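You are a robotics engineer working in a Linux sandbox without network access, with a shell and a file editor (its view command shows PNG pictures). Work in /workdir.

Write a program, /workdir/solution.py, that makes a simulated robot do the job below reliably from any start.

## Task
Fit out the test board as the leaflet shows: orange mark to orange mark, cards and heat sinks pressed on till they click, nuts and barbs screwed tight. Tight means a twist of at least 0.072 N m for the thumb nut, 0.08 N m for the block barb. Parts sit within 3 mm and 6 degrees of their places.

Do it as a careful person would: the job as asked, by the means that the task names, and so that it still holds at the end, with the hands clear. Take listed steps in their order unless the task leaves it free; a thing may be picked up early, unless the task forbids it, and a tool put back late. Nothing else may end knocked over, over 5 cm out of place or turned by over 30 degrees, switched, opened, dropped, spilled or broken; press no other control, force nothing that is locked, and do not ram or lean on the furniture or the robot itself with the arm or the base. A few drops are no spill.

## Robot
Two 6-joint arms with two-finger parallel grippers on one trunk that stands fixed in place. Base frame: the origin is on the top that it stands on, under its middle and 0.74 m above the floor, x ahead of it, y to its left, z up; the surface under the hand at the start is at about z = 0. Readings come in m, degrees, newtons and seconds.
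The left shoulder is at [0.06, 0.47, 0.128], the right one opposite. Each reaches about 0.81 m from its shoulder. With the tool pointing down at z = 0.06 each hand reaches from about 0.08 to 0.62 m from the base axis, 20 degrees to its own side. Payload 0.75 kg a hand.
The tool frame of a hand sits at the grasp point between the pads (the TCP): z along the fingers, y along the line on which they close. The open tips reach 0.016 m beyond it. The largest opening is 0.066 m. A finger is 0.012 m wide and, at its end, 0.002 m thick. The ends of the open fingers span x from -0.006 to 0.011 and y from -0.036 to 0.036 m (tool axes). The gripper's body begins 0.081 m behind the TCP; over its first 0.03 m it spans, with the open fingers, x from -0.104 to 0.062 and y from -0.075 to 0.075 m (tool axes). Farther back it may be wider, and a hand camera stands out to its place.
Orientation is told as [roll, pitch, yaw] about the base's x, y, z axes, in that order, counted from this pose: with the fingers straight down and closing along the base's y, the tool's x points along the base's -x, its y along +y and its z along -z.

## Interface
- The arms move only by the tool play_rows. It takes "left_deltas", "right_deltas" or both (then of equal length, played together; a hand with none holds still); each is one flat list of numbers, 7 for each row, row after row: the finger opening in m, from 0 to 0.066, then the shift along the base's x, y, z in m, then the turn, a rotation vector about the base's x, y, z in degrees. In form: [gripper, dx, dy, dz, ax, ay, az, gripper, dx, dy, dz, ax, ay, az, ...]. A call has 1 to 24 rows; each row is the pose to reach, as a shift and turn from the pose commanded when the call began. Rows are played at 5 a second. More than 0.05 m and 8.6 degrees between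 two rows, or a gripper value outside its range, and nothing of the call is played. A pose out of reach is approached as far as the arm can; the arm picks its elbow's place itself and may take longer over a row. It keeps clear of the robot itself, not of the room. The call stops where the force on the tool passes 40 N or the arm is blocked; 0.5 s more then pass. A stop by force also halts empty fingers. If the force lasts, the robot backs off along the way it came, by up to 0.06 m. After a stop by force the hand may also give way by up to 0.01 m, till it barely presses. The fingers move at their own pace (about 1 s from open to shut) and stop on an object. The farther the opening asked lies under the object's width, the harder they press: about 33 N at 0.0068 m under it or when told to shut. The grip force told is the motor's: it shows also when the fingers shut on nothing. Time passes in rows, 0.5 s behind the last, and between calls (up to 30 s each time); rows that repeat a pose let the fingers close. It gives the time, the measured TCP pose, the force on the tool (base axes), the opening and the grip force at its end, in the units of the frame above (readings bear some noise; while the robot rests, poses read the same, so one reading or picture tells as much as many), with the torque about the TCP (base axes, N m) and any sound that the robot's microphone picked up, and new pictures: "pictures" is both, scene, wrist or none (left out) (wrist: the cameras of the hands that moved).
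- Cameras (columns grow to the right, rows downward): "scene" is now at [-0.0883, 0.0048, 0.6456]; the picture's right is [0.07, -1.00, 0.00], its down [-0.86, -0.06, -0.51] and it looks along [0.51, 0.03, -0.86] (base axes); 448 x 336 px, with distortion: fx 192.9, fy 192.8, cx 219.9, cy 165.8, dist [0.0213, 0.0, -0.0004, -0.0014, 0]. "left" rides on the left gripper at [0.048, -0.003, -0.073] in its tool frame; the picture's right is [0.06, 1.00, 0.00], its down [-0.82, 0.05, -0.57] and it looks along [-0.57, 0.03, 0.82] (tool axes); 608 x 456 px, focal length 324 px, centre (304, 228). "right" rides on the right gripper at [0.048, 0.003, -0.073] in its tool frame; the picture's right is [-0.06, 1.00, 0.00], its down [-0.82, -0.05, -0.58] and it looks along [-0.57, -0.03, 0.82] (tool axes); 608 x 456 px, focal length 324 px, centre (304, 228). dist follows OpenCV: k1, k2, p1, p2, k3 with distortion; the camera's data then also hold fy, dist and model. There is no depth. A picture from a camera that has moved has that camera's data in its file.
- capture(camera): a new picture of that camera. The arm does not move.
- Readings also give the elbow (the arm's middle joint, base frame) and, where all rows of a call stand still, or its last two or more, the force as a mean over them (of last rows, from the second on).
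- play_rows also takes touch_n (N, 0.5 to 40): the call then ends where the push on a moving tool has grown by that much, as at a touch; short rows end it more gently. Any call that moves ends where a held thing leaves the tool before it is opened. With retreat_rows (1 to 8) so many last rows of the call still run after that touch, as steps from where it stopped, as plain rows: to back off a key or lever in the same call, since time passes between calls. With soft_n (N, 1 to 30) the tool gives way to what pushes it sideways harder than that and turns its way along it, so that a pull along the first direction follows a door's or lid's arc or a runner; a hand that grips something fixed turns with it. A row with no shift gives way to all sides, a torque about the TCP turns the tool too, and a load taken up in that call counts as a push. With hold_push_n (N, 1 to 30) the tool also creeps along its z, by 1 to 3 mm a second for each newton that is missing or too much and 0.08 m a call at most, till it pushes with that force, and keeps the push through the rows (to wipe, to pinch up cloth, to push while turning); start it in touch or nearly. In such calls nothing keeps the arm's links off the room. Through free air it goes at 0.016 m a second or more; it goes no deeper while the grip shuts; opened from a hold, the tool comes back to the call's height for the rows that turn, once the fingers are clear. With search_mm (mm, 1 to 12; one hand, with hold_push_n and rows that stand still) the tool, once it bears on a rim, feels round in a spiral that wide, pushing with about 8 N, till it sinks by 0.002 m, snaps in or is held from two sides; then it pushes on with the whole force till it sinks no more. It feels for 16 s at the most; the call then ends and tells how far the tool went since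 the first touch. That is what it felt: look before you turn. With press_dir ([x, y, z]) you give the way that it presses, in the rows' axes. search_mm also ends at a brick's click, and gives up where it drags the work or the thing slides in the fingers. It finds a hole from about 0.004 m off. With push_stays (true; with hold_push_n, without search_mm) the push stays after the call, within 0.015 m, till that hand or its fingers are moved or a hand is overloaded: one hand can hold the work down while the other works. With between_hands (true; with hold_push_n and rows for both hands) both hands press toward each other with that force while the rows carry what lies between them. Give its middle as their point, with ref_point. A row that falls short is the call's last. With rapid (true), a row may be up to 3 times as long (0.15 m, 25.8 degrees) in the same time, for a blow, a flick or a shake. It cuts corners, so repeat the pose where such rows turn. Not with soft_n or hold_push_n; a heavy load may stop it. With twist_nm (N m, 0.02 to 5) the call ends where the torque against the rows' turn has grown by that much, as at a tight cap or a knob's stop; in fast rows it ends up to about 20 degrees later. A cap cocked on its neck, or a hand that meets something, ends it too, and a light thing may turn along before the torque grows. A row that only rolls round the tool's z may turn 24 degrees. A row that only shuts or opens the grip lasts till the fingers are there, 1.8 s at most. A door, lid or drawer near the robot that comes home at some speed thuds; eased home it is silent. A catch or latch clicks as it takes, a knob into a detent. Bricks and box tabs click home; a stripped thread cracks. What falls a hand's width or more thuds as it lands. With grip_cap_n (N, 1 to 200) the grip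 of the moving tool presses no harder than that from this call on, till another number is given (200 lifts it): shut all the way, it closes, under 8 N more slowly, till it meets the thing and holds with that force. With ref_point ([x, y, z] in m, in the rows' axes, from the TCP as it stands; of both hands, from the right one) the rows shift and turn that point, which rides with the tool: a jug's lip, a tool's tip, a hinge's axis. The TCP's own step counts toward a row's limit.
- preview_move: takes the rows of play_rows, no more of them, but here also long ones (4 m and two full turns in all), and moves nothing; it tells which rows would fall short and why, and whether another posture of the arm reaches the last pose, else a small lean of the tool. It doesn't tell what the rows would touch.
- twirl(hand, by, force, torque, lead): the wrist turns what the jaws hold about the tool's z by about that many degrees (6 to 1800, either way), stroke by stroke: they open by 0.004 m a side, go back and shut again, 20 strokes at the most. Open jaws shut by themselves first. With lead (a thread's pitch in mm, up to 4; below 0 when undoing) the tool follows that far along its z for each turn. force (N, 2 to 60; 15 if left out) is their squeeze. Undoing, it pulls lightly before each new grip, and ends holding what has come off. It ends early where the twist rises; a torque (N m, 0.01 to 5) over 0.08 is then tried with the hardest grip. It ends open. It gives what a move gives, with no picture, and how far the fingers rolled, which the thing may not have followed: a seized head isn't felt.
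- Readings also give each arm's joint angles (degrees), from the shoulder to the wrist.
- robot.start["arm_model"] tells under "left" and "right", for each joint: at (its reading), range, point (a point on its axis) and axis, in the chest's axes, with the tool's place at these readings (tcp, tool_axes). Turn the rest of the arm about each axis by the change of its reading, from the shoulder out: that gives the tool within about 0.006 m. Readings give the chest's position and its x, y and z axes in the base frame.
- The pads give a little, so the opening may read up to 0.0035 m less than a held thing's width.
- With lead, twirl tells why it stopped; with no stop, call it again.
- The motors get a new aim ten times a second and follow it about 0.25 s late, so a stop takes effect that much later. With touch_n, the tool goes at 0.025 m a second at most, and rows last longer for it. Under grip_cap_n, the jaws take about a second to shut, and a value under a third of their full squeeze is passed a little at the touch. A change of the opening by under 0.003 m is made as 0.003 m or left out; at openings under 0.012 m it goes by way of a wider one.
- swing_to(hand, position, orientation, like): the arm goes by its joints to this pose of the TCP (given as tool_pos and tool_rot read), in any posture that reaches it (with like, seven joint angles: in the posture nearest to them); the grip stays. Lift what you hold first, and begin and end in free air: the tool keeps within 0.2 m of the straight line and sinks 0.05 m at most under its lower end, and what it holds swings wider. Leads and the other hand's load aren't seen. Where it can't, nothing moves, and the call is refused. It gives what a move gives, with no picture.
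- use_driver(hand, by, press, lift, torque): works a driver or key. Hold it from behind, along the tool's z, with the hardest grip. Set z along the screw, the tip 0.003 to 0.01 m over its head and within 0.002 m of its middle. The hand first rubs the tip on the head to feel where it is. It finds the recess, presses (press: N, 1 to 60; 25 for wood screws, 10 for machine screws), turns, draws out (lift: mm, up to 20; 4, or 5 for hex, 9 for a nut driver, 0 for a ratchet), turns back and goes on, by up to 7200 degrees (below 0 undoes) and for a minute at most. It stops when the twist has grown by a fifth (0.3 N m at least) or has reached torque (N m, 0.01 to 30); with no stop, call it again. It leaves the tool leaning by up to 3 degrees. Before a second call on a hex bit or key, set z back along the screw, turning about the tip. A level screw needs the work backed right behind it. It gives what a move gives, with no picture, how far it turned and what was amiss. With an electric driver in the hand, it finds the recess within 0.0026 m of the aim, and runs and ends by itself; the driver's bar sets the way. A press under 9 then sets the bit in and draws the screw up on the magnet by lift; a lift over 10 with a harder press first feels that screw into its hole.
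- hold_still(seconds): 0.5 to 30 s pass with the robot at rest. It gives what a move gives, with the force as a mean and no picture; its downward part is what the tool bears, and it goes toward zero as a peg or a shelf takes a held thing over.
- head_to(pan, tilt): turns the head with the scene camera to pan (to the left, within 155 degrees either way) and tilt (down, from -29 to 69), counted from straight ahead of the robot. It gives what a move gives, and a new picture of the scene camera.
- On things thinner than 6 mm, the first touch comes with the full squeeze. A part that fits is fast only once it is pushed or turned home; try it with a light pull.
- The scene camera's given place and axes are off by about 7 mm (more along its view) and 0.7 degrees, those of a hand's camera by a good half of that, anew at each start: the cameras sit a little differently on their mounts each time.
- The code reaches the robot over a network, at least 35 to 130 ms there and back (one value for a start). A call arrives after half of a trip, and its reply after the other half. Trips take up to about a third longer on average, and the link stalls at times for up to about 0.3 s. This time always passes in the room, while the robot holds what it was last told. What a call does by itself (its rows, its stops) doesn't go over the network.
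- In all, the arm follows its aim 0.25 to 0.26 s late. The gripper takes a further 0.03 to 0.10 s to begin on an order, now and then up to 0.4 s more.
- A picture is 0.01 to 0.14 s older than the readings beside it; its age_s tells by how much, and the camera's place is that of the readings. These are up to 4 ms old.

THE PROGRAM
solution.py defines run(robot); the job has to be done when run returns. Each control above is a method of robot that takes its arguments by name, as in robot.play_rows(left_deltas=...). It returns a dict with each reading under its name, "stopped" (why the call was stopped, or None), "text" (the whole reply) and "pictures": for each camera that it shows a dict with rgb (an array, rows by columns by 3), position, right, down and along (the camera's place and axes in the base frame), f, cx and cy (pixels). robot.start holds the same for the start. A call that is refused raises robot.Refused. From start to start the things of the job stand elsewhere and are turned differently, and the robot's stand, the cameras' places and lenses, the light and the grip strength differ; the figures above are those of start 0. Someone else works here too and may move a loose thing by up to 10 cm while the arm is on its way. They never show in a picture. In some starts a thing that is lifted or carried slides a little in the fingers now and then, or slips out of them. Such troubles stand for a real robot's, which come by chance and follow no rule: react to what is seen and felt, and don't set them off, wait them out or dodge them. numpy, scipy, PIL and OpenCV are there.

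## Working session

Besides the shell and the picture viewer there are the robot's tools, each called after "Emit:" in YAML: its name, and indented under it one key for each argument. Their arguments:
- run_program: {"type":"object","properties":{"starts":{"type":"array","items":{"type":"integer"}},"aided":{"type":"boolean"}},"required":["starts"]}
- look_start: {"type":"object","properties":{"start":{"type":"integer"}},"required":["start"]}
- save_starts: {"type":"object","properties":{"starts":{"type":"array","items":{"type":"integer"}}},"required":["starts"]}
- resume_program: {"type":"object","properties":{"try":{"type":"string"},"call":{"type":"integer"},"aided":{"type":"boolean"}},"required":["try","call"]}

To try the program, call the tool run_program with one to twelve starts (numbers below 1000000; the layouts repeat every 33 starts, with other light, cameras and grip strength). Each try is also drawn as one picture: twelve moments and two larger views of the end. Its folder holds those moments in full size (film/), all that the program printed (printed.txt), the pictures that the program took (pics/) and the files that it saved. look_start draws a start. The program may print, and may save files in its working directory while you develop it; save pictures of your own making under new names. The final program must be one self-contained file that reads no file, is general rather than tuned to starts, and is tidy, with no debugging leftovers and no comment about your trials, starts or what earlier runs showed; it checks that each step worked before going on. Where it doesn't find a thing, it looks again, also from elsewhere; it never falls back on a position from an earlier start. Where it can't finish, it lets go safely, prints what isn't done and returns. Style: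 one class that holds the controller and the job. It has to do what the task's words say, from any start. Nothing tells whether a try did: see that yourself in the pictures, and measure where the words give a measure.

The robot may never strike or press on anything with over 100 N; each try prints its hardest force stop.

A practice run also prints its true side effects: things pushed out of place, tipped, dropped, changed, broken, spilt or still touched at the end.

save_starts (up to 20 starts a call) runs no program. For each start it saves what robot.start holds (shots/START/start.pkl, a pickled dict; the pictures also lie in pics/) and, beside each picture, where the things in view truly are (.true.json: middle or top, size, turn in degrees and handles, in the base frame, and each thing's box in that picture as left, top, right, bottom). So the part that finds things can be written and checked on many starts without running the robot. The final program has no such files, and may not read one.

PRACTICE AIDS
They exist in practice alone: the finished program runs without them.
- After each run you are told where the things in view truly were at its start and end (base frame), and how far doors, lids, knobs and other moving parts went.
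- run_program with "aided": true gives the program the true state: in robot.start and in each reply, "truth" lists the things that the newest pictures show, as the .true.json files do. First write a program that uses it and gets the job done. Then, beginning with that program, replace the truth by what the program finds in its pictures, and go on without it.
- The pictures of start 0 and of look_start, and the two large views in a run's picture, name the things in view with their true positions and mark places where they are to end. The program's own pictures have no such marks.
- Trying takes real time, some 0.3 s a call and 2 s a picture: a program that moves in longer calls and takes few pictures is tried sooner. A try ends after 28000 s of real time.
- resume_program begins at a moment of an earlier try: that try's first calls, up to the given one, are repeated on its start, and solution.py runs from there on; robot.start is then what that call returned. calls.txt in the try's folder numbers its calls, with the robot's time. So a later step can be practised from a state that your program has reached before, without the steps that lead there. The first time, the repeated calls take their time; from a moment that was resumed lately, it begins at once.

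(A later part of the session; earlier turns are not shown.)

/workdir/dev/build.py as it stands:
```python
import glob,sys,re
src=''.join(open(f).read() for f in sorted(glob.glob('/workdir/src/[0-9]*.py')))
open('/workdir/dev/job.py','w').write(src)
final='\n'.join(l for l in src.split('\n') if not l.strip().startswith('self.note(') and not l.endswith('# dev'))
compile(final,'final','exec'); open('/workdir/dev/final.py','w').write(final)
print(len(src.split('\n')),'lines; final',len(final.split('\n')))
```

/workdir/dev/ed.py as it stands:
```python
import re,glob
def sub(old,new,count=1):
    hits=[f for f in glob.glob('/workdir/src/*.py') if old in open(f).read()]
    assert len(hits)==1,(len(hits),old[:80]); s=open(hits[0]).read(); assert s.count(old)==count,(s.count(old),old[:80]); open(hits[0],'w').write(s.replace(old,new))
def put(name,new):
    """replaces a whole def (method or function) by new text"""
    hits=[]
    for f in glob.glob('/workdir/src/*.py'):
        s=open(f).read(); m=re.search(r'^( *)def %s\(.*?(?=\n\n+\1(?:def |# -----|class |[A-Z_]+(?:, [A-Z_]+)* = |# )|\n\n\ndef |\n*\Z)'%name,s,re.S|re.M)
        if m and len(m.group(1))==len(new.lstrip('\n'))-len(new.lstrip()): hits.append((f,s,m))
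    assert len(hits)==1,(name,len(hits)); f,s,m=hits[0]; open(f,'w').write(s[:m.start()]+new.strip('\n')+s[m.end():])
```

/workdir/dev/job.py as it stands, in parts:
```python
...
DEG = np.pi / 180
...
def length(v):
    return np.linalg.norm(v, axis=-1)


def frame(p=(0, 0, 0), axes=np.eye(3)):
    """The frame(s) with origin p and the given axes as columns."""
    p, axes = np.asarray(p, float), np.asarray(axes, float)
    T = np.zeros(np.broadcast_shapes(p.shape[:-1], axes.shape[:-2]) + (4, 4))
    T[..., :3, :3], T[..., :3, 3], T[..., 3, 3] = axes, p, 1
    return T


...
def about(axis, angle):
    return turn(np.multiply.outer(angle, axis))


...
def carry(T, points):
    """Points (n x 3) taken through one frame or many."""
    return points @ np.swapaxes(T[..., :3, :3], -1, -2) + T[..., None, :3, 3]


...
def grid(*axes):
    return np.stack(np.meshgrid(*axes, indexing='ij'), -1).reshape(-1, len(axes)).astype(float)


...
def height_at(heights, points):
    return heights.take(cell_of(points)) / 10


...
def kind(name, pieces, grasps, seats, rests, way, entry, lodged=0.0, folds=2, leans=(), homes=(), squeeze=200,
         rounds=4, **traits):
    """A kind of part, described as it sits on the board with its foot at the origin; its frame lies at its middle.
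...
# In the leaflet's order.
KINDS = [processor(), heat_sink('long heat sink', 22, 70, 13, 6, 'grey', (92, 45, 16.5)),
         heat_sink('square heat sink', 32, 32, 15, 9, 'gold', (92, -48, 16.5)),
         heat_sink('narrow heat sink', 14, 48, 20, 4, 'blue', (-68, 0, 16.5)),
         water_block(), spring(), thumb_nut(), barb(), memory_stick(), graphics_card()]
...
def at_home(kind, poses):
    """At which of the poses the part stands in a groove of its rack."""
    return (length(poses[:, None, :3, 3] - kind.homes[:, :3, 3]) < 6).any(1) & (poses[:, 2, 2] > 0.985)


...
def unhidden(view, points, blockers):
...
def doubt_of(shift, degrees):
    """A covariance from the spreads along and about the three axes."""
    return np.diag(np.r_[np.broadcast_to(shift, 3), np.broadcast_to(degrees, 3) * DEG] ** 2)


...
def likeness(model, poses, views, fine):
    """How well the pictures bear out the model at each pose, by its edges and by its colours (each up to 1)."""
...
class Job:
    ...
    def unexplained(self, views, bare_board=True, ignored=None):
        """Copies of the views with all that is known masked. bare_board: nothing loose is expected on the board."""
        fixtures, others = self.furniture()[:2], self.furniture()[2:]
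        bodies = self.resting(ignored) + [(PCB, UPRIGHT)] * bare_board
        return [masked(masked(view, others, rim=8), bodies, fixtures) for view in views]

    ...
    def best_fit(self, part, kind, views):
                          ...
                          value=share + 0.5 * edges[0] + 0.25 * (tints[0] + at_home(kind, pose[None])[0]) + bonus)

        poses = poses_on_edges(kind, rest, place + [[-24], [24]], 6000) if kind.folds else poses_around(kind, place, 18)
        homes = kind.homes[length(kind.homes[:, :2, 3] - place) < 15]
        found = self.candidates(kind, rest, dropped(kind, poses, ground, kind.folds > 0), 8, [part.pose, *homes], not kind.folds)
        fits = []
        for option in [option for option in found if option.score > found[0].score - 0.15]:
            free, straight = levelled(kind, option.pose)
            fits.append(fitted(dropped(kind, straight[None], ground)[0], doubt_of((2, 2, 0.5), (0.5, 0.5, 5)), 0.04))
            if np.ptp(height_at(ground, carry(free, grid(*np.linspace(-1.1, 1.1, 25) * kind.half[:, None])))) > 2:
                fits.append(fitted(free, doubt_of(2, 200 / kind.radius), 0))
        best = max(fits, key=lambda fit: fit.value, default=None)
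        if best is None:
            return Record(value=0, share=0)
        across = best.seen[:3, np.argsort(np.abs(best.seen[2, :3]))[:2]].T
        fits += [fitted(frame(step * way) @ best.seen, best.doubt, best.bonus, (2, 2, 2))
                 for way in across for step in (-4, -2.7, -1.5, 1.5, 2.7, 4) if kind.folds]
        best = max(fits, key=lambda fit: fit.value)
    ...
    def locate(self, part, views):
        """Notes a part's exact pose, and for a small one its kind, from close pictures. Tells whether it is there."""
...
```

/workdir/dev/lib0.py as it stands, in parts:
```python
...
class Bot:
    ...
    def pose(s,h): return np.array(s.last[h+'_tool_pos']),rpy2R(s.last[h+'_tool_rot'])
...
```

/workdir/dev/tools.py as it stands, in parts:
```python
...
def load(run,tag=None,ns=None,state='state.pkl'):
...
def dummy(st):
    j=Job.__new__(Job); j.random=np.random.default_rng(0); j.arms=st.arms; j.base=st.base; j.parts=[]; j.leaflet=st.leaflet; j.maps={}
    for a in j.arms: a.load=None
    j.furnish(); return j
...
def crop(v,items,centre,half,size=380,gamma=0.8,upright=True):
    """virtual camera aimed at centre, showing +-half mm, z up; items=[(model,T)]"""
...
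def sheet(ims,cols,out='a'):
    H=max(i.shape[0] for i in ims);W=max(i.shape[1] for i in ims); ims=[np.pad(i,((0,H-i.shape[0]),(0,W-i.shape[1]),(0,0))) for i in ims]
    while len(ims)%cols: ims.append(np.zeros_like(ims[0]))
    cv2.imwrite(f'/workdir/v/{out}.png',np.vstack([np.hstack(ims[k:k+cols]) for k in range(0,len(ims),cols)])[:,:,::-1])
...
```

```bash
cd /workdir/dev; sed -n 5,26p tools.py; time python3 e2.py $(cd ../runs; ls -d 027_*) 2>&1 | cut -c1-170
```

```text
def load(run,tag=None,ns=None,state='state.pkl'):
    d=glob.glob(f'/workdir/runs/{run}')[0]; st=pickle.load(open(d+'/'+state,'rb')); arms={a['name']:Record(**a) for a in st['arms']}; V=[]
    for f in sorted(glob.glob(d+'/w/*.pkl'),key=lambda f:int(os.path.basename(f)[:-4])):
        if ns is not None and int(os.path.basename(f)[:-4]) not in ns: continue
        m=pickle.load(open(f,'rb'))
        if tag is not None and m['tag'] not in ([tag] if isinstance(tag,str) else tag): continue
        v=Record(**m); v.rgb=cv2.imread(f[:-3]+'png')[:,:,::-1].copy(); v.centre=np.array([303.5,227.5]); v.arm=arms[m['arm']]; v.run=run
        v.blockers=[(MODELS[n],T) for n,T in v.blockers]; v.cover=[(MODELS[n],T) for n,T in v.cover]
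        V.append(v)
    st=Record(**st); st.arms=list(arms.values()); st.dir=d
    st.shift=np.r_[np.round((st.base[:2,3]-(-303,-25))/50)*50+(-303,-25),0]
    return V,st
def truth(st):
    return [(k[0],np.array(k[1:])+st.shift,t.get('yaw',t.get('turn')),t) for k,t in st.things.items()]
def dummy(st):
    j=Job.__new__(Job); j.random=np.random.default_rng(0); j.arms=st.arms; j.base=st.base; j.parts=[]; j.leaflet=st.leaflet; j.maps={}
    for a in j.arms: a.load=None
    j.furnish(); return j
def vis(model,T,v,others=()):
    E=model.edges; eye=(invert(T)@v.pose)[:3,3]; d=unit(eye-E[:,:3]); a,b=(d*E[:,6:9]).sum(1),(d*E[:,9:12]).sum(1)
    k=np.nonzero(np.where(E[:,12]>0,a*b<0,np.maximum(a,b)>0.1))[0]
    return k[~hidden_by(model,eye,E[k,:3])]
027_start11 208 long heat sink True share 0.43 err [ 1.    0.23 -1.11] tilt 4 0 1.5s
027_start14 119 memory stick True share 0.57 err [  0.32 -63.94   0.26] tilt 0 0 0.9s
027_start14 123 memory stick True share 0.57 err [ -0.61 -32.21   0.7 ] tilt 1 0 1.0s
027_start14 133 memory stick True share 0.56 err [  0.04 -63.93   0.25] tilt 0 0 1.0s
027_start14 137 memory stick True share 0.63 err [ -0.79 -33.99   0.22] tilt 6 0 0.9s
027_start14 147 memory stick True share 0.57 err [  0.19 -63.83   0.25] tilt 1 0 1.0s
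027_start14 151 memory stick True share 0.58 err [ -0.69 -32.92   0.24] tilt 3 0 1.0s
027_start14 335 memory stick True share 0.58 err [ 0.15  2.49 -0.46] tilt 8 0 0.9s
027_start14 345 memory stick True share 0.53 err [-0.62  0.13  2.78] tilt 0 0 0.9s
027_start14 375 memory stick True share 0.62 err [ 0.11  2.16 -0.14] tilt 7 0 1.0s
027_start14 1231 block barb False share 0.00 err [ 10.87 -59.75  -0.37] tilt 90 90 1.5s
027_start14 1408 memory stick True share 0.60 err [ -7.94 110.94 -12.03] tilt 5 1 0.9s
027_start14 1497 memory stick True share 0.55 err [ -8.5 141.1 -12.7] tilt 0 1 1.0s
027_start2 153 long heat sink True share 0.40 err [ 0.57 -2.38  0.21] tilt 1 0 2.1s
027_start2 1324 memory stick True share 0.63 err [  0.58 -32.05   0.12] tilt 0 0 0.9s
027_start2 1367 memory stick True share 0.59 err [ -7.43  84.31 -12.78] tilt 1 1 0.9s
027_start20 161 memory stick True share 0.61 err [  0.26 -63.99   0.02] tilt 0 0 0.8s
027_start20 165 memory stick True share 0.56 err [ -0.21 -31.83   0.19] tilt 0 0 0.9s
027_start20 175 memory stick True share 0.59 err [  0.39 -64.     0.13] tilt 0 0 0.9s
027_start20 179 memory stick True share 0.59 err [ -0.65 -32.04   0.56] tilt 1 0 0.9s
027_start20 189 memory stick True share 0.59 err [  0.34 -64.53   0.04] tilt 1 0 0.9s
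027_start20 193 memory stick True share 0.58 err [ -0.17 -31.8    0.33] tilt 1 0 0.9s
027_start20 219 processor False share 0.00 err [14.66 39.6   8.67] tilt 10 0 1.2s
027_start20 286 thumb nut False share 0.00 err [85.32 49.75 29.85] tilt 90 0 2.1s
027_start20 348 long heat sink True share 0.48 err [-0.38 -0.29  0.38] tilt 4 0 1.4s
027_start20 366 long heat sink True share 0.44 err [-0.33 -1.03 -1.39] tilt 5 0 2.1s
027_start20 396 long heat sink True share 0.44 err [ 0.2  -1.35 -0.77] tilt 5 0 1.4s
027_start20 420 long heat sink True share 0.47 err [-0.61 -0.25 -1.86] tilt 2 0 1.6s
027_start20 491 narrow heat sink True share 0.63 err [ 0.22 -0.46 -0.28] tilt 96 90 0.6s
027_start20 678 mounting spring True share 0.46 err [-29.04  58.54  19.41] tilt 102 0 1.8s
027_start20 706 mounting spring True share 0.43 err [133.32 138.88  12.05] tilt 79 0 1.8s
027_start20 734 mounting spring True share 0.43 err [  5.14 166.68  18.16] tilt 85 0 2.0s
027_start20 740 mounting spring True share 0.41 err [132.11 138.73  13.54] tilt 92 0 2.2s
027_start20 746 mounting spring True share 0.44 err [  3.69 165.57  14.4 ] tilt 76 0 2.2s
027_start20 752 mounting spring True share 0.45 err [  3.26 165.35  15.68] tilt 86 0 2.0s
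027_start20 758 mounting spring True share 0.48 err [  3.94 166.52  18.01] tilt 91 0 2.0s
027_start20 764 mounting spring True share 0.48 err [  4.05 166.52  17.57] tilt 88 0 1.8s
027_start20 770 mounting spring True share 0.47 err [  4.13 166.61  17.19] tilt 93 0 1.9s
027_start20 776 mounting spring True share 0.45 err [  3.72 166.64  18.19] tilt 88 0 1.9s
027_start20 782 mounting spring True share 0.47 err [  3.26 166.07  14.92] tilt 89 0 1.8s
027_start20 788 mounting spring True share 0.39 err [  3.8  165.53  16.5 ] tilt 87 0 2.0s
027_start20 832 mounting spring True share 0.57 err [  6.27 164.22   8.85] tilt 88 0 1.7s
027_start23 195 long heat sink True share 0.44 err [-1.12  2.81 -0.28] tilt 0 0 1.2s
027_start23 420 water block False share 0.00 err [70.62 89.4   7.59] tilt 3 4 1.7s
027_start23 706 thumb nut False share 0.00 err [43.96 94.79  0.03] tilt 0 0 1.4s
027_start23 1375 memory stick True share 0.60 err [0.21 2.45 0.37] tilt 8 0 0.8s
027_start23 1419 memory stick True share 0.55 err [0.11 1.92 0.76] tilt 6 0 0.8s
027_start23 1467 memory stick True share 0.52 err [ -8.83 116.78 -13.75] tilt 1 1 0.8s
027_start5 204 long heat sink True share 0.47 err [-1.04 -0.69 -1.56] tilt 5 0 2.1s
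027_start5 234 long heat sink True share 0.48 err [-0.41 -0.65 -2.27] tilt 2 0 2.1s
027_start5 346 long heat sink True share 0.41 err [ 0.78  0.22 -1.48] tilt 2 0 2.1s
027_start5 396 long heat sink True share 0.44 err [-0.19 -0.12 -1.94] tilt 2 0 1.9s
027_start5 426 long heat sink True share 0.45 err [-1.3  -1.16 -2.59] tilt 4 0 2.0s
027_start5 456 long heat sink True share 0.45 err [-0.78 -0.49  0.72] tilt 4 0 1.7s
027_start5 476 long heat sink True share 0.43 err [-0.93 -0.36 -2.13] tilt 5 0 2.0s
027_start5 1281 memory stick True share 0.51 err [ -8.22 149.42 -14.66] tilt 2 1 0.9s
027_start5 1326 memory stick True share 0.58 err [ -7.84  84.94 -13.31] tilt 1 1 0.9s
027_start5 1334 memory stick True share 0.59 err [ -7.48  84.6  -13.69] tilt 0 1 0.9s
027_start5 1400 memory stick True share 0.59 err [ -8.54 116.83 -13.45] tilt 1 1 0.9s
027_start6 180 long heat sink True share 0.38 err [ 0.42 -5.19  0.03] tilt 2 0 2.2s
027_start6 463 narrow heat sink True share 0.69 err [2.12 0.24 0.34] tilt 1 0 0.7s
61 bad of 380
real	5m55.345s
user	7m48.686s
sys	0m1.384s
```

View /workdir/v/a.png

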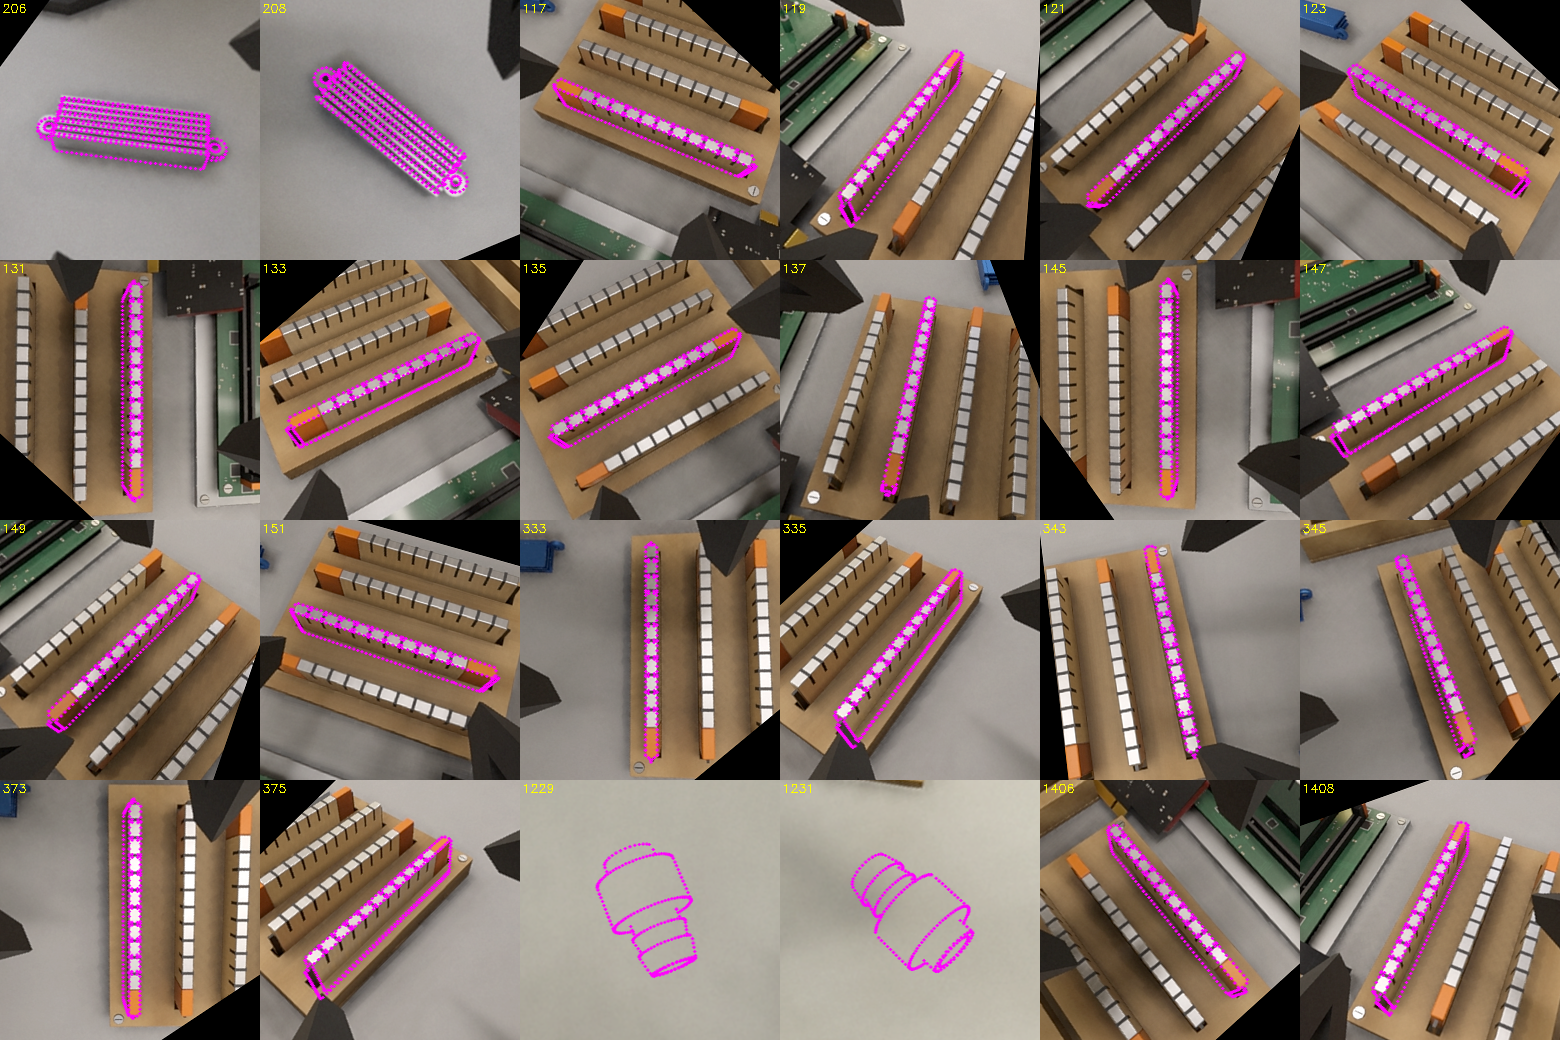

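```bash
cd /workdir/dev; cat > /tmp/s.py <<'EOF'
from tools import *
ims=[]
for run,n in (('027_start6',180),('027_start5',426),('027_start23',195)):
    V,st=load(run,ns=range(n-4,n+1)); V=V[-2:]
    x=[x for v in V for x in v.truth if x['name']=='long heat sink'][0]; print(x)
    T=frame(np.array(x['centre'])*1000*(1,1,0)+st.shift+(0,0,6.5))@about(Z,x['yaw']*DEG+np.pi/2)
    for v in V: ims+=[crop(v,[],T[:3,3],45,390,0.9),crop(v,[(KINDS[1].model,T)],T[:3,3],45,390,0.9)]
sheet(ims,4)
EOF
PYTHONPATH=.:$PYTHONPATH python3 /tmp/s.py
```

```text
{'name': 'long heat sink', 'centre': [0.296, 0.443, 0.007], 'size': [0.091, 0.022, 0.013], 'yaw': 3.0, 'tilt': 0, 'foot_top_z': [0.0, 0.013]}
{'name': 'long heat sink', 'centre': [0.075, 0.126, 0.007], 'size': [0.091, 0.022, 0.013], 'yaw': -60.0, 'tilt': 0, 'foot_top_z': [0.0, 0.013]}
{'name': 'long heat sink', 'centre': [0.347, 0.582, 0.007], 'size': [0.091, 0.022, 0.013], 'yaw': 34.0, 'tilt': 0, 'foot_top_z': [0.0, 0.013]}
```

View /workdir/v/a.png

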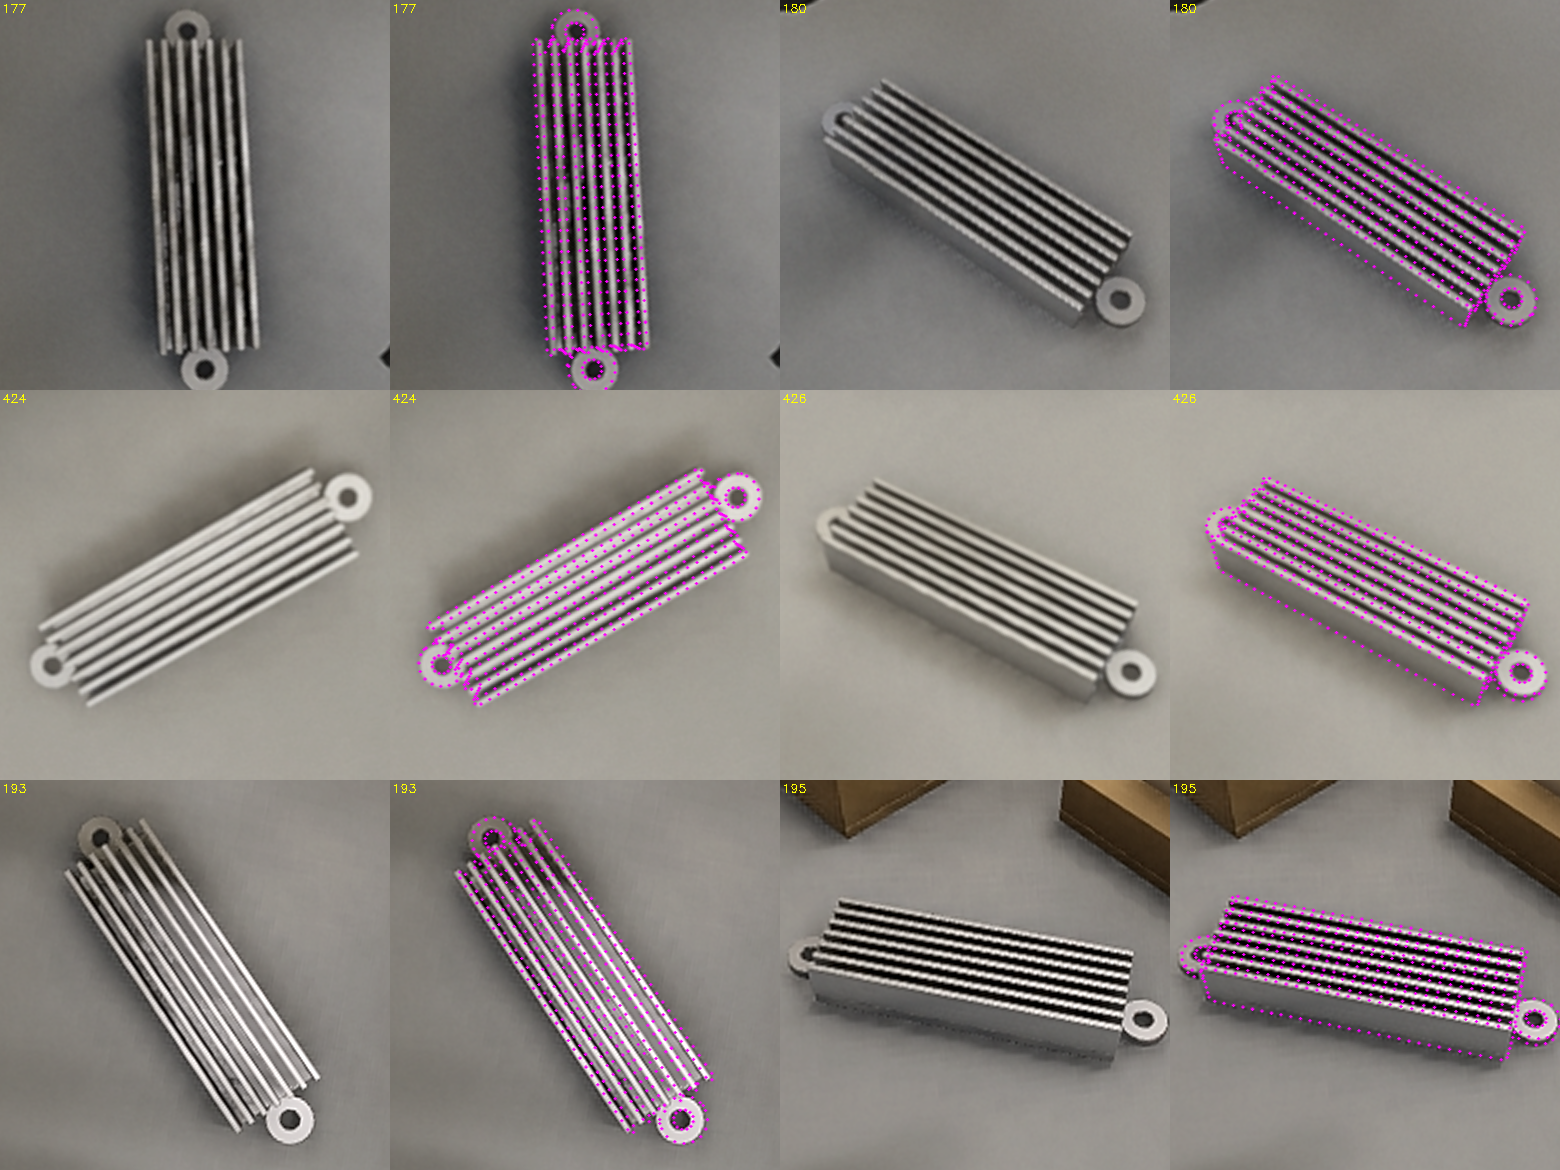

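```bash
cd /workdir/dev; cat > /tmp/s.py <<'EOF'
from tools import *
import re
ims=[]
for name in ('square heat sink','narrow heat sink'):
  c=0
  for run in ('027_start6','027_start11','027_start14'):
    for line in open(f'/workdir/runs/{run}/out.txt'):
        m=re.match(r'\s*(\d+) verified.*'+name,line)
        if m:
            n=int(m.group(1)); V,st=load(run,ns=range(n-4,n+1)); K=KIND[name]; T=K.seats[0]
            v=V[-2]; ims+=[crop(v,[],T[:3,3],K.radius+3,390,0.9),crop(v,[(K.model,T)],T[:3,3],K.radius+3,390,0.9)]; break
sheet(ims,4)
EOF
PYTHONPATH=.:$PYTHONPATH python3 /tmp/s.py; sed -n 71,93p tools.py
```

```text
def share(model,T,V,blockers=(),w=0.6):
    a=b=0
    for v in V:
        P,px,n,s=edges_in_view(model,T,v,blockers(v) if callable(blockers) else blockers)
        if len(P):
            o,st=edge_profiles(v,px,n,3); a+=s@(st*np.exp(-0.5*(o/w)**2)).max(1); b+=s.sum()
    return a/max(b,1)
def fingermask(v):
    return []
def dims(make,P,sets,free=None,rounds=3,span=1.2,doubt=None,step=1.5,blockers=()):
    """sets=[[T,views]]; coordinate search on the edge share"""
    P=dict(P)
    for r in range(rounds):
        m=build(make(Record(**P)),step)
        if doubt is not None:
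            for s in sets: s[0]=fit_edges([(m,v,blockers(v) if callable(blockers) else blockers) for v in s[1]],s[0],doubt,reaches=(6,3,2) if r==0 else (2,2))[0]
        for k in (free or P):
            xs=P[k]+np.linspace(-1,1,7)*span*0.55**r
            sc=[np.mean([share(m,s[0],s[1],blockers,0.9 if r==0 else 0.6) for s in sets]) for m in (build(make(Record(**{**P,k:x})),step) for x in xs)]
            i=int(np.argmax(sc)); x=xs[i]
            if 0<i<6: x+=(xs[1]-xs[0])*(sc[i+1]-sc[i-1])/(4*sc[i]-2*sc[i+1]-2*sc[i-1]+1e-12)
            P[k]=round(float(x),2)
    m=build(make(Record(**P)),step); print(P,'share',[round(share(m,s[0],s[1],blockers),2) for s in sets]); return P,m
```

View /workdir/v/a.png

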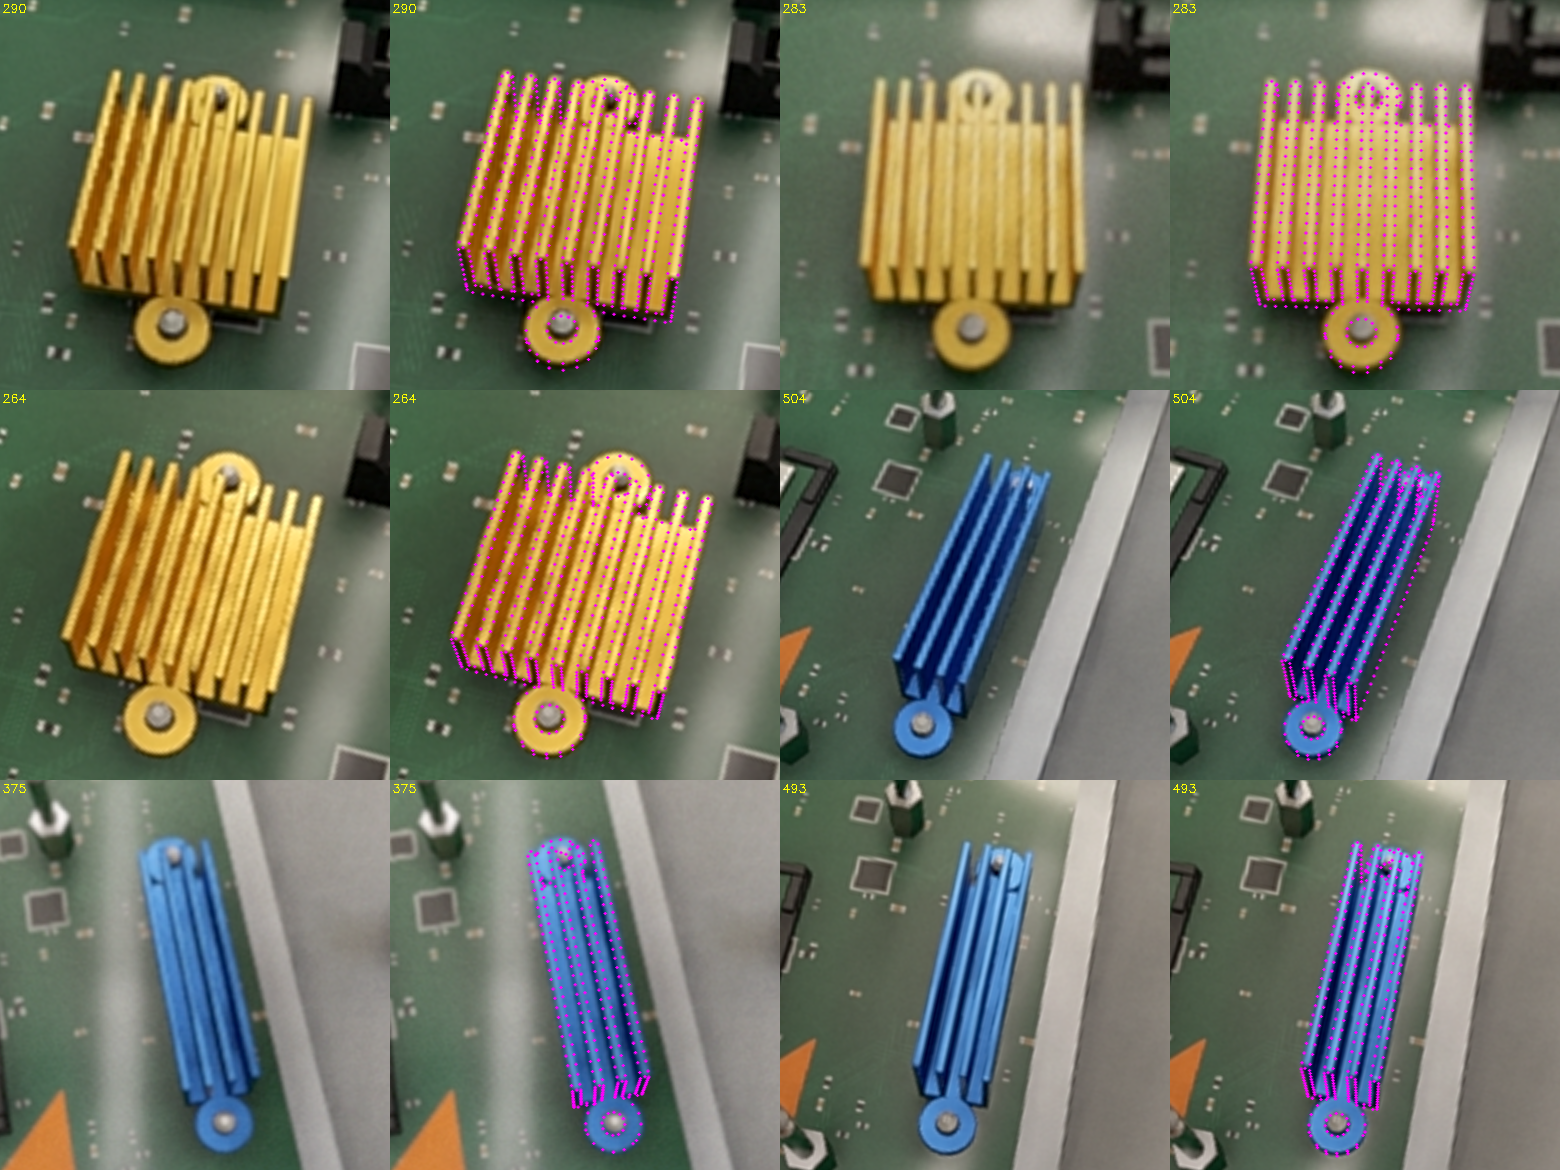

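```bash
cd /workdir/dev; cat > /tmp/x.py <<'EOF'
from ed import *
sub("22, 70, 13, 6, 'grey'","22, 70, 13, 7, 'grey'")
sub('''doubt_of((2, 2, 0.5), (0.5, 0.5, 5)), 0.04))
            if np.ptp(height_at(ground, carry(free, grid(*np.linspace(-1.1, 1.1, 25) * kind.half[:, None])))) > 2:''','''doubt_of((2, 2, 0.5), (0.15, 0.15, 5)), 0.04))
            under = height_at(ground, carry(free, grid(*np.linspace(-1.1, 1.1, 25) * kind.half[:, None])))
            if np.ptp(under) > 2 and not at_home(kind, free[None])[0]:''')
EOF
PYTHONPATH=. python3 /tmp/x.py; cd ..; python3 dev/build.py; cd dev; K=long python3 e2.py $(cd ../runs; ls -d 027_*) 2>&1 | cut -c1-170 | awk 'NR%2==0'; grep -n "spring" ../runs/027_start20/out.txt | sed -n 1,40p | cut -c1-200
```

```text
2451 lines; final 2429
027_start14 192 long heat sink True share 0.81 err [-0.16  0.51 -0.47] tilt 0 0 2.1s
027_start20 330 long heat sink True share 0.77 err [-0.62 -0.38 -0.34] tilt 0 0 2.6s
027_start20 342 long heat sink True share 0.77 err [-0.4  -0.24 -0.44] tilt 0 0 2.5s
027_start20 354 long heat sink True share 0.79 err [-0.41 -0.3  -0.38] tilt 0 0 2.2s
027_start20 366 long heat sink True share 0.84 err [-0.43 -0.31 -0.46] tilt 0 0 2.5s
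027_start20 378 long heat sink True share 0.67 err [ 9.96  1.88 -0.41] tilt 0 0 2.5s
027_start20 390 long heat sink True share 0.84 err [-0.43 -0.13 -0.41] tilt 0 0 2.3s
027_start20 402 long heat sink True share 0.83 err [-0.38 -0.13 -0.45] tilt 0 0 2.6s
027_start20 414 long heat sink True share 0.82 err [-0.4  -0.18 -0.48] tilt 0 0 2.7s
027_start23 195 long heat sink True share 0.84 err [ 0.18  0.87 -0.43] tilt 0 0 2.6s
027_start5 154 long heat sink True share 0.67 err [-1.15 -0.71 -3.45] tilt 1 0 2.6s
027_start5 174 long heat sink True share 0.46 err [-0.47 -0.27 -0.4 ] tilt 0 0 2.6s
027_start5 194 long heat sink True share 0.64 err [-1.79 -0.11 -4.18] tilt 1 0 2.8s
027_start5 214 long heat sink True share 0.71 err [-0.66 -0.73 -0.23] tilt 0 0 2.5s
027_start5 234 long heat sink True share 0.80 err [-0.46 -0.65 -0.3 ] tilt 1 0 2.7s
027_start5 254 long heat sink True share 0.80 err [-0.18 -0.45 -0.39] tilt 0 0 2.7s
027_start5 274 long heat sink True share 0.72 err [-0.45 -0.33 -0.45] tilt 0 0 2.4s
027_start5 294 long heat sink True share 0.75 err [-0.46 -0.41 -0.43] tilt 0 0 2.2s
027_start5 356 long heat sink True share 0.81 err [ 0.12 -0.28 -0.48] tilt 0 0 2.4s
027_start5 376 long heat sink True share 0.77 err [-0.31 -0.42 -0.44] tilt 0 0 2.0s
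027_start5 396 long heat sink True share 0.78 err [-0.65 -0.41 -0.36] tilt 1 0 2.5s
027_start5 416 long heat sink True share 0.81 err [ 0.06 -0.24 -0.46] tilt 0 0 2.5s
027_start5 436 long heat sink True share 0.77 err [-0.   -0.3  -0.42] tilt 0 0 2.1s
027_start5 456 long heat sink True share 0.78 err [-0.33 -0.36 -0.32] tilt 0 0 2.2s
027_start5 476 long heat sink True share 0.74 err [-0.53 -0.37 -0.21] tilt 0 0 2.0s
027_start5 496 long heat sink True share 0.81 err [-0.04 -0.31 -0.44] tilt 0 0 2.1s
027_start6 195 long heat sink True share 0.76 err [-1.84 -0.65 -0.43] tilt 0 0 2.2s
6 bad of 55
1:  97 doubtful False mounting spring at [-138.7 -310.     8.8] up [-0.09  0.08 -0.99] true [-165. -384.    9.] yaw -177.0 tilt 0 0.63 0.53 0.25
4: 110 doubtful False mounting spring at [ -81.7 -177.3   12.4] up [-0.03 -0.01  1.  ] true [ -11. -247.   13.] yaw -61.0 tilt 0 0.48 0.46 0.22
5: 114 doubtful False mounting spring at [ -84.  -133.3    5.2] up [0.99 0.01 0.15] true [ -11. -247.   13.] yaw -61.0 tilt 0 0.42 0.44 0.23
6: 119 doubtful False mounting spring at [117.8 155.3   5.8] up [ 1.   -0.02  0.06] true [-225.    9.    9.] yaw 64.0 tilt 0 0.43 0.47 0.25
7: 123 doubtful False mounting spring at [ -41.6 -427.2    3.6] up [-0.95 -0.3   0.08] true [-165. -384.    9.] yaw -177.0 tilt 0 0.37 0.41 0.22
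8: 127 doubtful False mounting spring at [ -96.9 -258.6   14.6] up [-0.96  0.25 -0.09] true [ -11. -247.   13.] yaw -61.0 tilt 0 0.34 0.36 0.20
9: 127 doubtful False mounting spring at [-370.5  571.7   10.6] up [-0.21 -0.14 -0.97] true [-225.    9.    9.] yaw 64.0 tilt 0 0.04 0.04 0.04
10: 132 doubtful False mounting spring at [-80.3 125.8  22.2] up [ 0.97  0.12 -0.2 ] true [-225.    9.    9.] yaw 64.0 tilt 0 0.43 0.48 0.22
11: 136 doubtful False mounting spring at [ -49.7 -279.3   20.3] up [0.87 0.23 0.43] true [ -11. -247.   13.] yaw -61.0 tilt 0 0.31 0.37 0.49
12: 140 doubtful False mounting spring at [ -63.3 -279.6   19.7] up [0.99 0.12 0.1 ] true [ -11. -247.   13.] yaw -61.0 tilt 0 0.33 0.39 0.39
14: 148 doubtful False mounting spring at [ -30.4 -269.6   12.9] up [-0.97  0.09 -0.24] true [ -11. -247.   13.] yaw -61.0 tilt 0 0.28 0.28 0.40
15: 152 doubtful False mounting spring at [ -92.4 -266.7    6.7] up [-0.99  0.08 -0.06] true [ -11. -247.   13.] yaw -61.0 tilt 0 0.33 0.35 0.25
16:missing [('mounting spring', 1)] t None
45: 236 doubtful False mounting spring at [-38.6 -26.5  21.4] up [ 0.97  0.08 -0.24] true [-225.    9.    9.] yaw 64.0 tilt 0 0.46 0.40 0.26
46: 241 doubtful False mounting spring at [ -99.3 -185.1    5.1] up [-0.99  0.03  0.14] true [ -11. -247.   13.] yaw -61.0 tilt 0 0.44 0.45 0.24
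47: 245 doubtful False mounting spring at [ 59.6 -28.9  19.7] up [-0.92  0.26 -0.29] true [ 151. -167.    9.] yaw 28.0 tilt 0 0.39 0.30 0.21
48: 249 doubtful False mounting spring at [  13.  -148.4    5.4] up [-0.97  0.21  0.09] true [ -11. -247.   13.] yaw -61.0 tilt 0 0.44 0.41 0.21
49: 253 doubtful False mounting spring at [ -92.8 -193.4   11.2] up [ 0.97 -0.02  0.25] true [ -11. -247.   13.] yaw -61.0 tilt 0 0.39 0.42 0.21
50: 257 doubtful False mounting spring at [-15.1 -64.2  22.3] up [-0.22 -0.21 -0.95] true [ -11. -247.   13.] yaw -61.0 tilt 0 0.42 0.43 0.24
51: 261 doubtful False mounting spring at [ -53.  -209.1   14.8] up [0.96 0.15 0.22] true [ -11. -247.   13.] yaw -61.0 tilt 0 0.49 0.53 0.35
52: 265 doubtful False mounting spring at [-70.4 -73.9  28. ] up [-0.99 -0.11 -0.03] true [-225.    9.    9.] yaw 64.0 tilt 0 0.37 0.40 0.28
53: 269 doubtful False mounting spring at [  -6.  -156.7    9.2] up [0.93 0.1  0.37] true [ -11. -247.   13.] yaw -61.0 tilt 0 0.51 0.44 0.25
54: 273 doubtful False mounting spring at [ 79.5 -56.3  21.9] up [-0.97 -0.1  -0.22] true [ -11. -247.   13.] yaw -61.0 tilt 0 0.41 0.40 0.22
55: 277 doubtful False mounting spring at [ 93.6 -30.1  21.4] up [-0.96  0.13  0.23] true [ 151. -167.    9.] yaw 28.0 tilt 0 0.37 0.27 0.25
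238:===== mounting spring t 932.4
240:     search mounting spring [  99. -112.   38.]
241: 647 doubtful False mounting spring at [105.5  12.7  22.6] up [-0.24  0.14  0.96] true [ 151. -167.    9.] yaw 28.0 tilt 0 0.29 0.26 0.23
242: 654 doubtful False mounting spring at [  40.8 -152.8    3.3] up [ 0.85 -0.18 -0.49] true [ -11. -247.   13.] yaw -61.0 tilt 0 0.40 0.40 0.18
243: 660 doubtful False mounting spring at [ 59.6 -61.9  22.9] up [-1.    0.05 -0.02] true [ 151. -167.    9.] yaw 28.0 tilt 0 0.32 0.28 0.25
244: 666 doubtful False mounting spring at [ 57.8 -94.1  28.6] up [-0.99  0.11 -0.05] true [ 151. -167.    9.] yaw 28.0 tilt 0 0.51 0.47 0.28
245: 672 doubtful True mounting spring at [ 122.5 -109.6   31.9] up [-0.92 -0.36  0.17] true [ 151. -167.    9.] yaw 28.0 tilt 0 0.74 0.57 0.28
246: 678 examined 0.48 [0.0 0.0 0.0 | 0.0 0.0 0.0] inf left 0 mounting spring at [ 121.  -108.3   29.4] up [-1.   -0.03  0.08] true [ 151. -167.    9.] yaw 28.0 tilt 0 0.72 0.66 0.34
247: 684 examined 0.54 [0.0 0.0 0.3 | 0.0 0.0 0.0] 3.00 right 33 mounting spring at [ 150.8 -167.4    9. ] up [0. 0. 1.] true [ 151. -167.    9.] yaw 28.0 tilt 0 1.06 0.84 0.32
248:     take mounting spring right 33 lean 0 w 12 fits True
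258: 706 examined 0.42 [0.0 0.0 0.0 | 0.0 0.0 0.0] inf left 0 mounting spring at [ 122.3 -108.1   25.1] up [-0.98  0.03  0.2 ] true [ -11. -247.   13.] yaw -61.0 tilt 0 0.74 0.54 0.32
270: 734 examined 0.43 [0.0 0.0 0.0 | 0.0 0.0 0.0] inf left 0 mounting spring at [ 121.2 -108.4   26.7] up [-0.94 -0.29  0.16] true [ 119. -275.    9.] yaw -22.0 tilt 0 0.75 0.63 0.33
271:Setback: no grasp gets the mounting spring fitted.
272: 740 examined 0.42 [0.0 0.0 0.0 | 0.0 0.0 0.0] inf left 0 mounting spring at [ 121.1 -108.3   26.5] up [ 1.   -0.02  0.03] true [ -11. -247.   13.] yaw -61.0 tilt 0 0.76 0.72 0.37
273:Setback: no grasp gets the mounting spring fitted.
274: 746 examined 0.48 [0.0 0.0 0.0 | 0.0 0.0 0.0] inf left 0 mounting spring at [ 121.4 -108.4   27.2] up [-1.   -0.02  0.03] true [ 119. -275.    9.] yaw -22.0 tilt 0 0.77 0.64 0.32
```

```bash
cd /workdir/dev; cat > g5.py <<'EOF'
from tools import *
# raw crops around a world point in all pictures of a range: g5.py RUN a b x y z [half]
run,a,b=sys.argv[1],int(sys.argv[2]),int(sys.argv[3]); p=np.array(sys.argv[4:7],float); half=float(sys.argv[7]) if len(sys.argv)>7 else 30
V,st=load(run,ns=range(a,b+1)); ims=[]
for v in V:
    if unhidden(v,p[None],())[0] and length(v.pose[:3,3]-p)<480: ims.append(crop(v,[],p,half,200,0.8)); 
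print(len(ims)); sheet(ims[:16],8)
EOF
python3 g5.py 027_start20 0 160 -165 -384 9; cp ../v/a.png ../v/b.png; python3 g5.py 027_start20 0 100 -138.7 -310 9; cp ../v/a.png ../v/c.png;  python3 g5.py 027_start11 810 820 -110 60 9;  cp ../v/a.png ../v/d.png; grep -n "not found" ../runs/027_start{2,11}/out.txt | cut -c1-220; python3 - <<'EOF'
import cv2,numpy as np
ims=[cv2.imread('/workdir/v/%s.png'%c) for c in 'bcd']; W=max(i.shape[1] for i in ims)
cv2.imwrite('/workdir/v/a.png',np.vstack([cv2.copyMakeBorder(i,0,4,0,W-i.shape[1],0) for i in ims]))
EOF
```

```text
14
8
2
../runs/027_start2/out.txt:496:1047 not found block barb at [  91.6 -249.2    9.8] up [-1.  0.  0.] true [  86. -254.   10.] yaw -133.0 tilt 90 0.43 0.59 0.46
```

View /workdir/v/a.png

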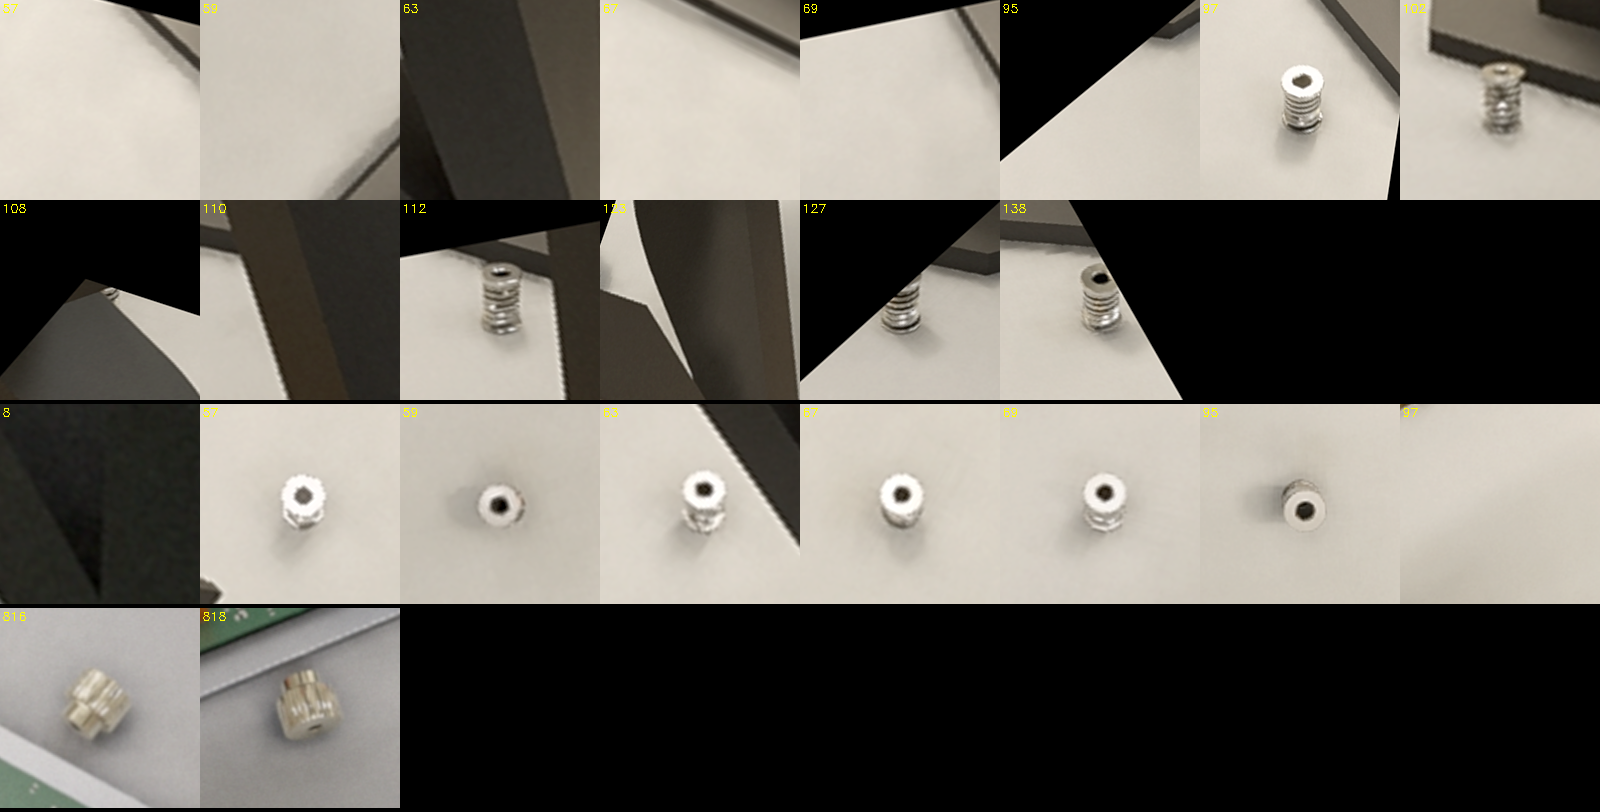

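```bash
cd /workdir/dev; cat > g6.py <<'EOF'
from tools import *
# refit at an examine event: g6.py RUN n kindname x y
def case(run,n,name,xy,ims):
    V,st=load(run,ns=range(n-5,n+1)); V=V[-2:]; j=dummy(st)
    j.parts=[Record(kind=KIND[k],pose=T,seat=s) for k,T,s in V[-1].parts]
    near=[q for q in j.parts if length(q.pose[:2,3]-xy)<10]
    part=near[0] if near else Record(kind=KIND[name],pose=frame((*xy,9)),seat=None); p=part.pose[:3,3].copy()
    ok=j.locate(part,V); rest=j.unexplained(V,False,part)
    for f in part.fits:
        if hasattr(f,'seen'): print(run,n,ok,f.kind.name,'value %.2f share %.2f'%(f.value,f.share),'edges/tints %.2f %.2f'%tuple(x[0] for x in likeness(f.kind.model,f.seen[None],rest,1)),f.seen[:3,3],f.seen[:3,2],'bonus',f.bonus)
    f=[f for f in part.fits if getattr(f,'kind',None) is KIND[name]][0]
    for v in V: ims+=[crop(v,[],p,25,300,0.9),crop(v,[(f.kind.model,f.seen)],p,25,300,0.9)]
if __name__=='__main__':
    ims=[]; case('027_start11',818,'thumb nut',(-110,60),ims); case('027_start2',1047,'block barb',(91.6,-249.2),ims); case('027_start20',672,'mounting spring',(122.5,-109.6),ims); sheet(ims,4)
EOF
python3 g6.py
```

```text
027_start11 818 False mounting spring value 0.61 share 0.23 edges/tints 0.24 0.90 [-115.45   58.76    4.86] [-0.19 -0.98  0.  ] bonus 0.04
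027_start11 818 False thumb nut value 0.58 share 0.21 edges/tints 0.21 0.90 [-109.8    58.43    7.21] [0. 0. 1.] bonus 0.04
027_start11 818 False block barb value 0.32 share 0.20 edges/tints 0.15 0.00 [-110.05   57.47   10.02] [-0.15 -0.99  0.  ] bonus 0.04
027_start2 1047 True mounting spring value 0.44 share 0.22 edges/tints 0.11 0.50 [  82.47 -244.66    5.2 ] [-0.69  0.72  0.  ] bonus 0.04
027_start2 1047 True thumb nut value 0.59 share 0.23 edges/tints 0.26 0.73 [  81.68 -244.87    8.52] [0.59 0.81 0.  ] bonus 0.04
027_start2 1047 True block barb value 0.85 share 0.50 edges/tints 0.26 0.75 [  85.9  -254.51   10.12] [-0.73  0.68 -0.  ] bonus 0.04
027_start20 672 True mounting spring value 0.72 share 0.44 edges/tints 0.21 0.69 [ 122.38 -109.65   32.19] [ 0.99 -0.01  0.15] bonus 0
027_start20 672 True thumb nut value 0.54 share 0.26 edges/tints 0.12 0.74 [ 115.07 -118.86   38.  ] [ 0.06 -1.   -0.  ] bonus 0.04
027_start20 672 True block barb value 0.35 share 0.31 edges/tints 0.07 0.00 [ 124.   -109.18   12.04] [-0.09  0.05  0.99] bonus 0
```

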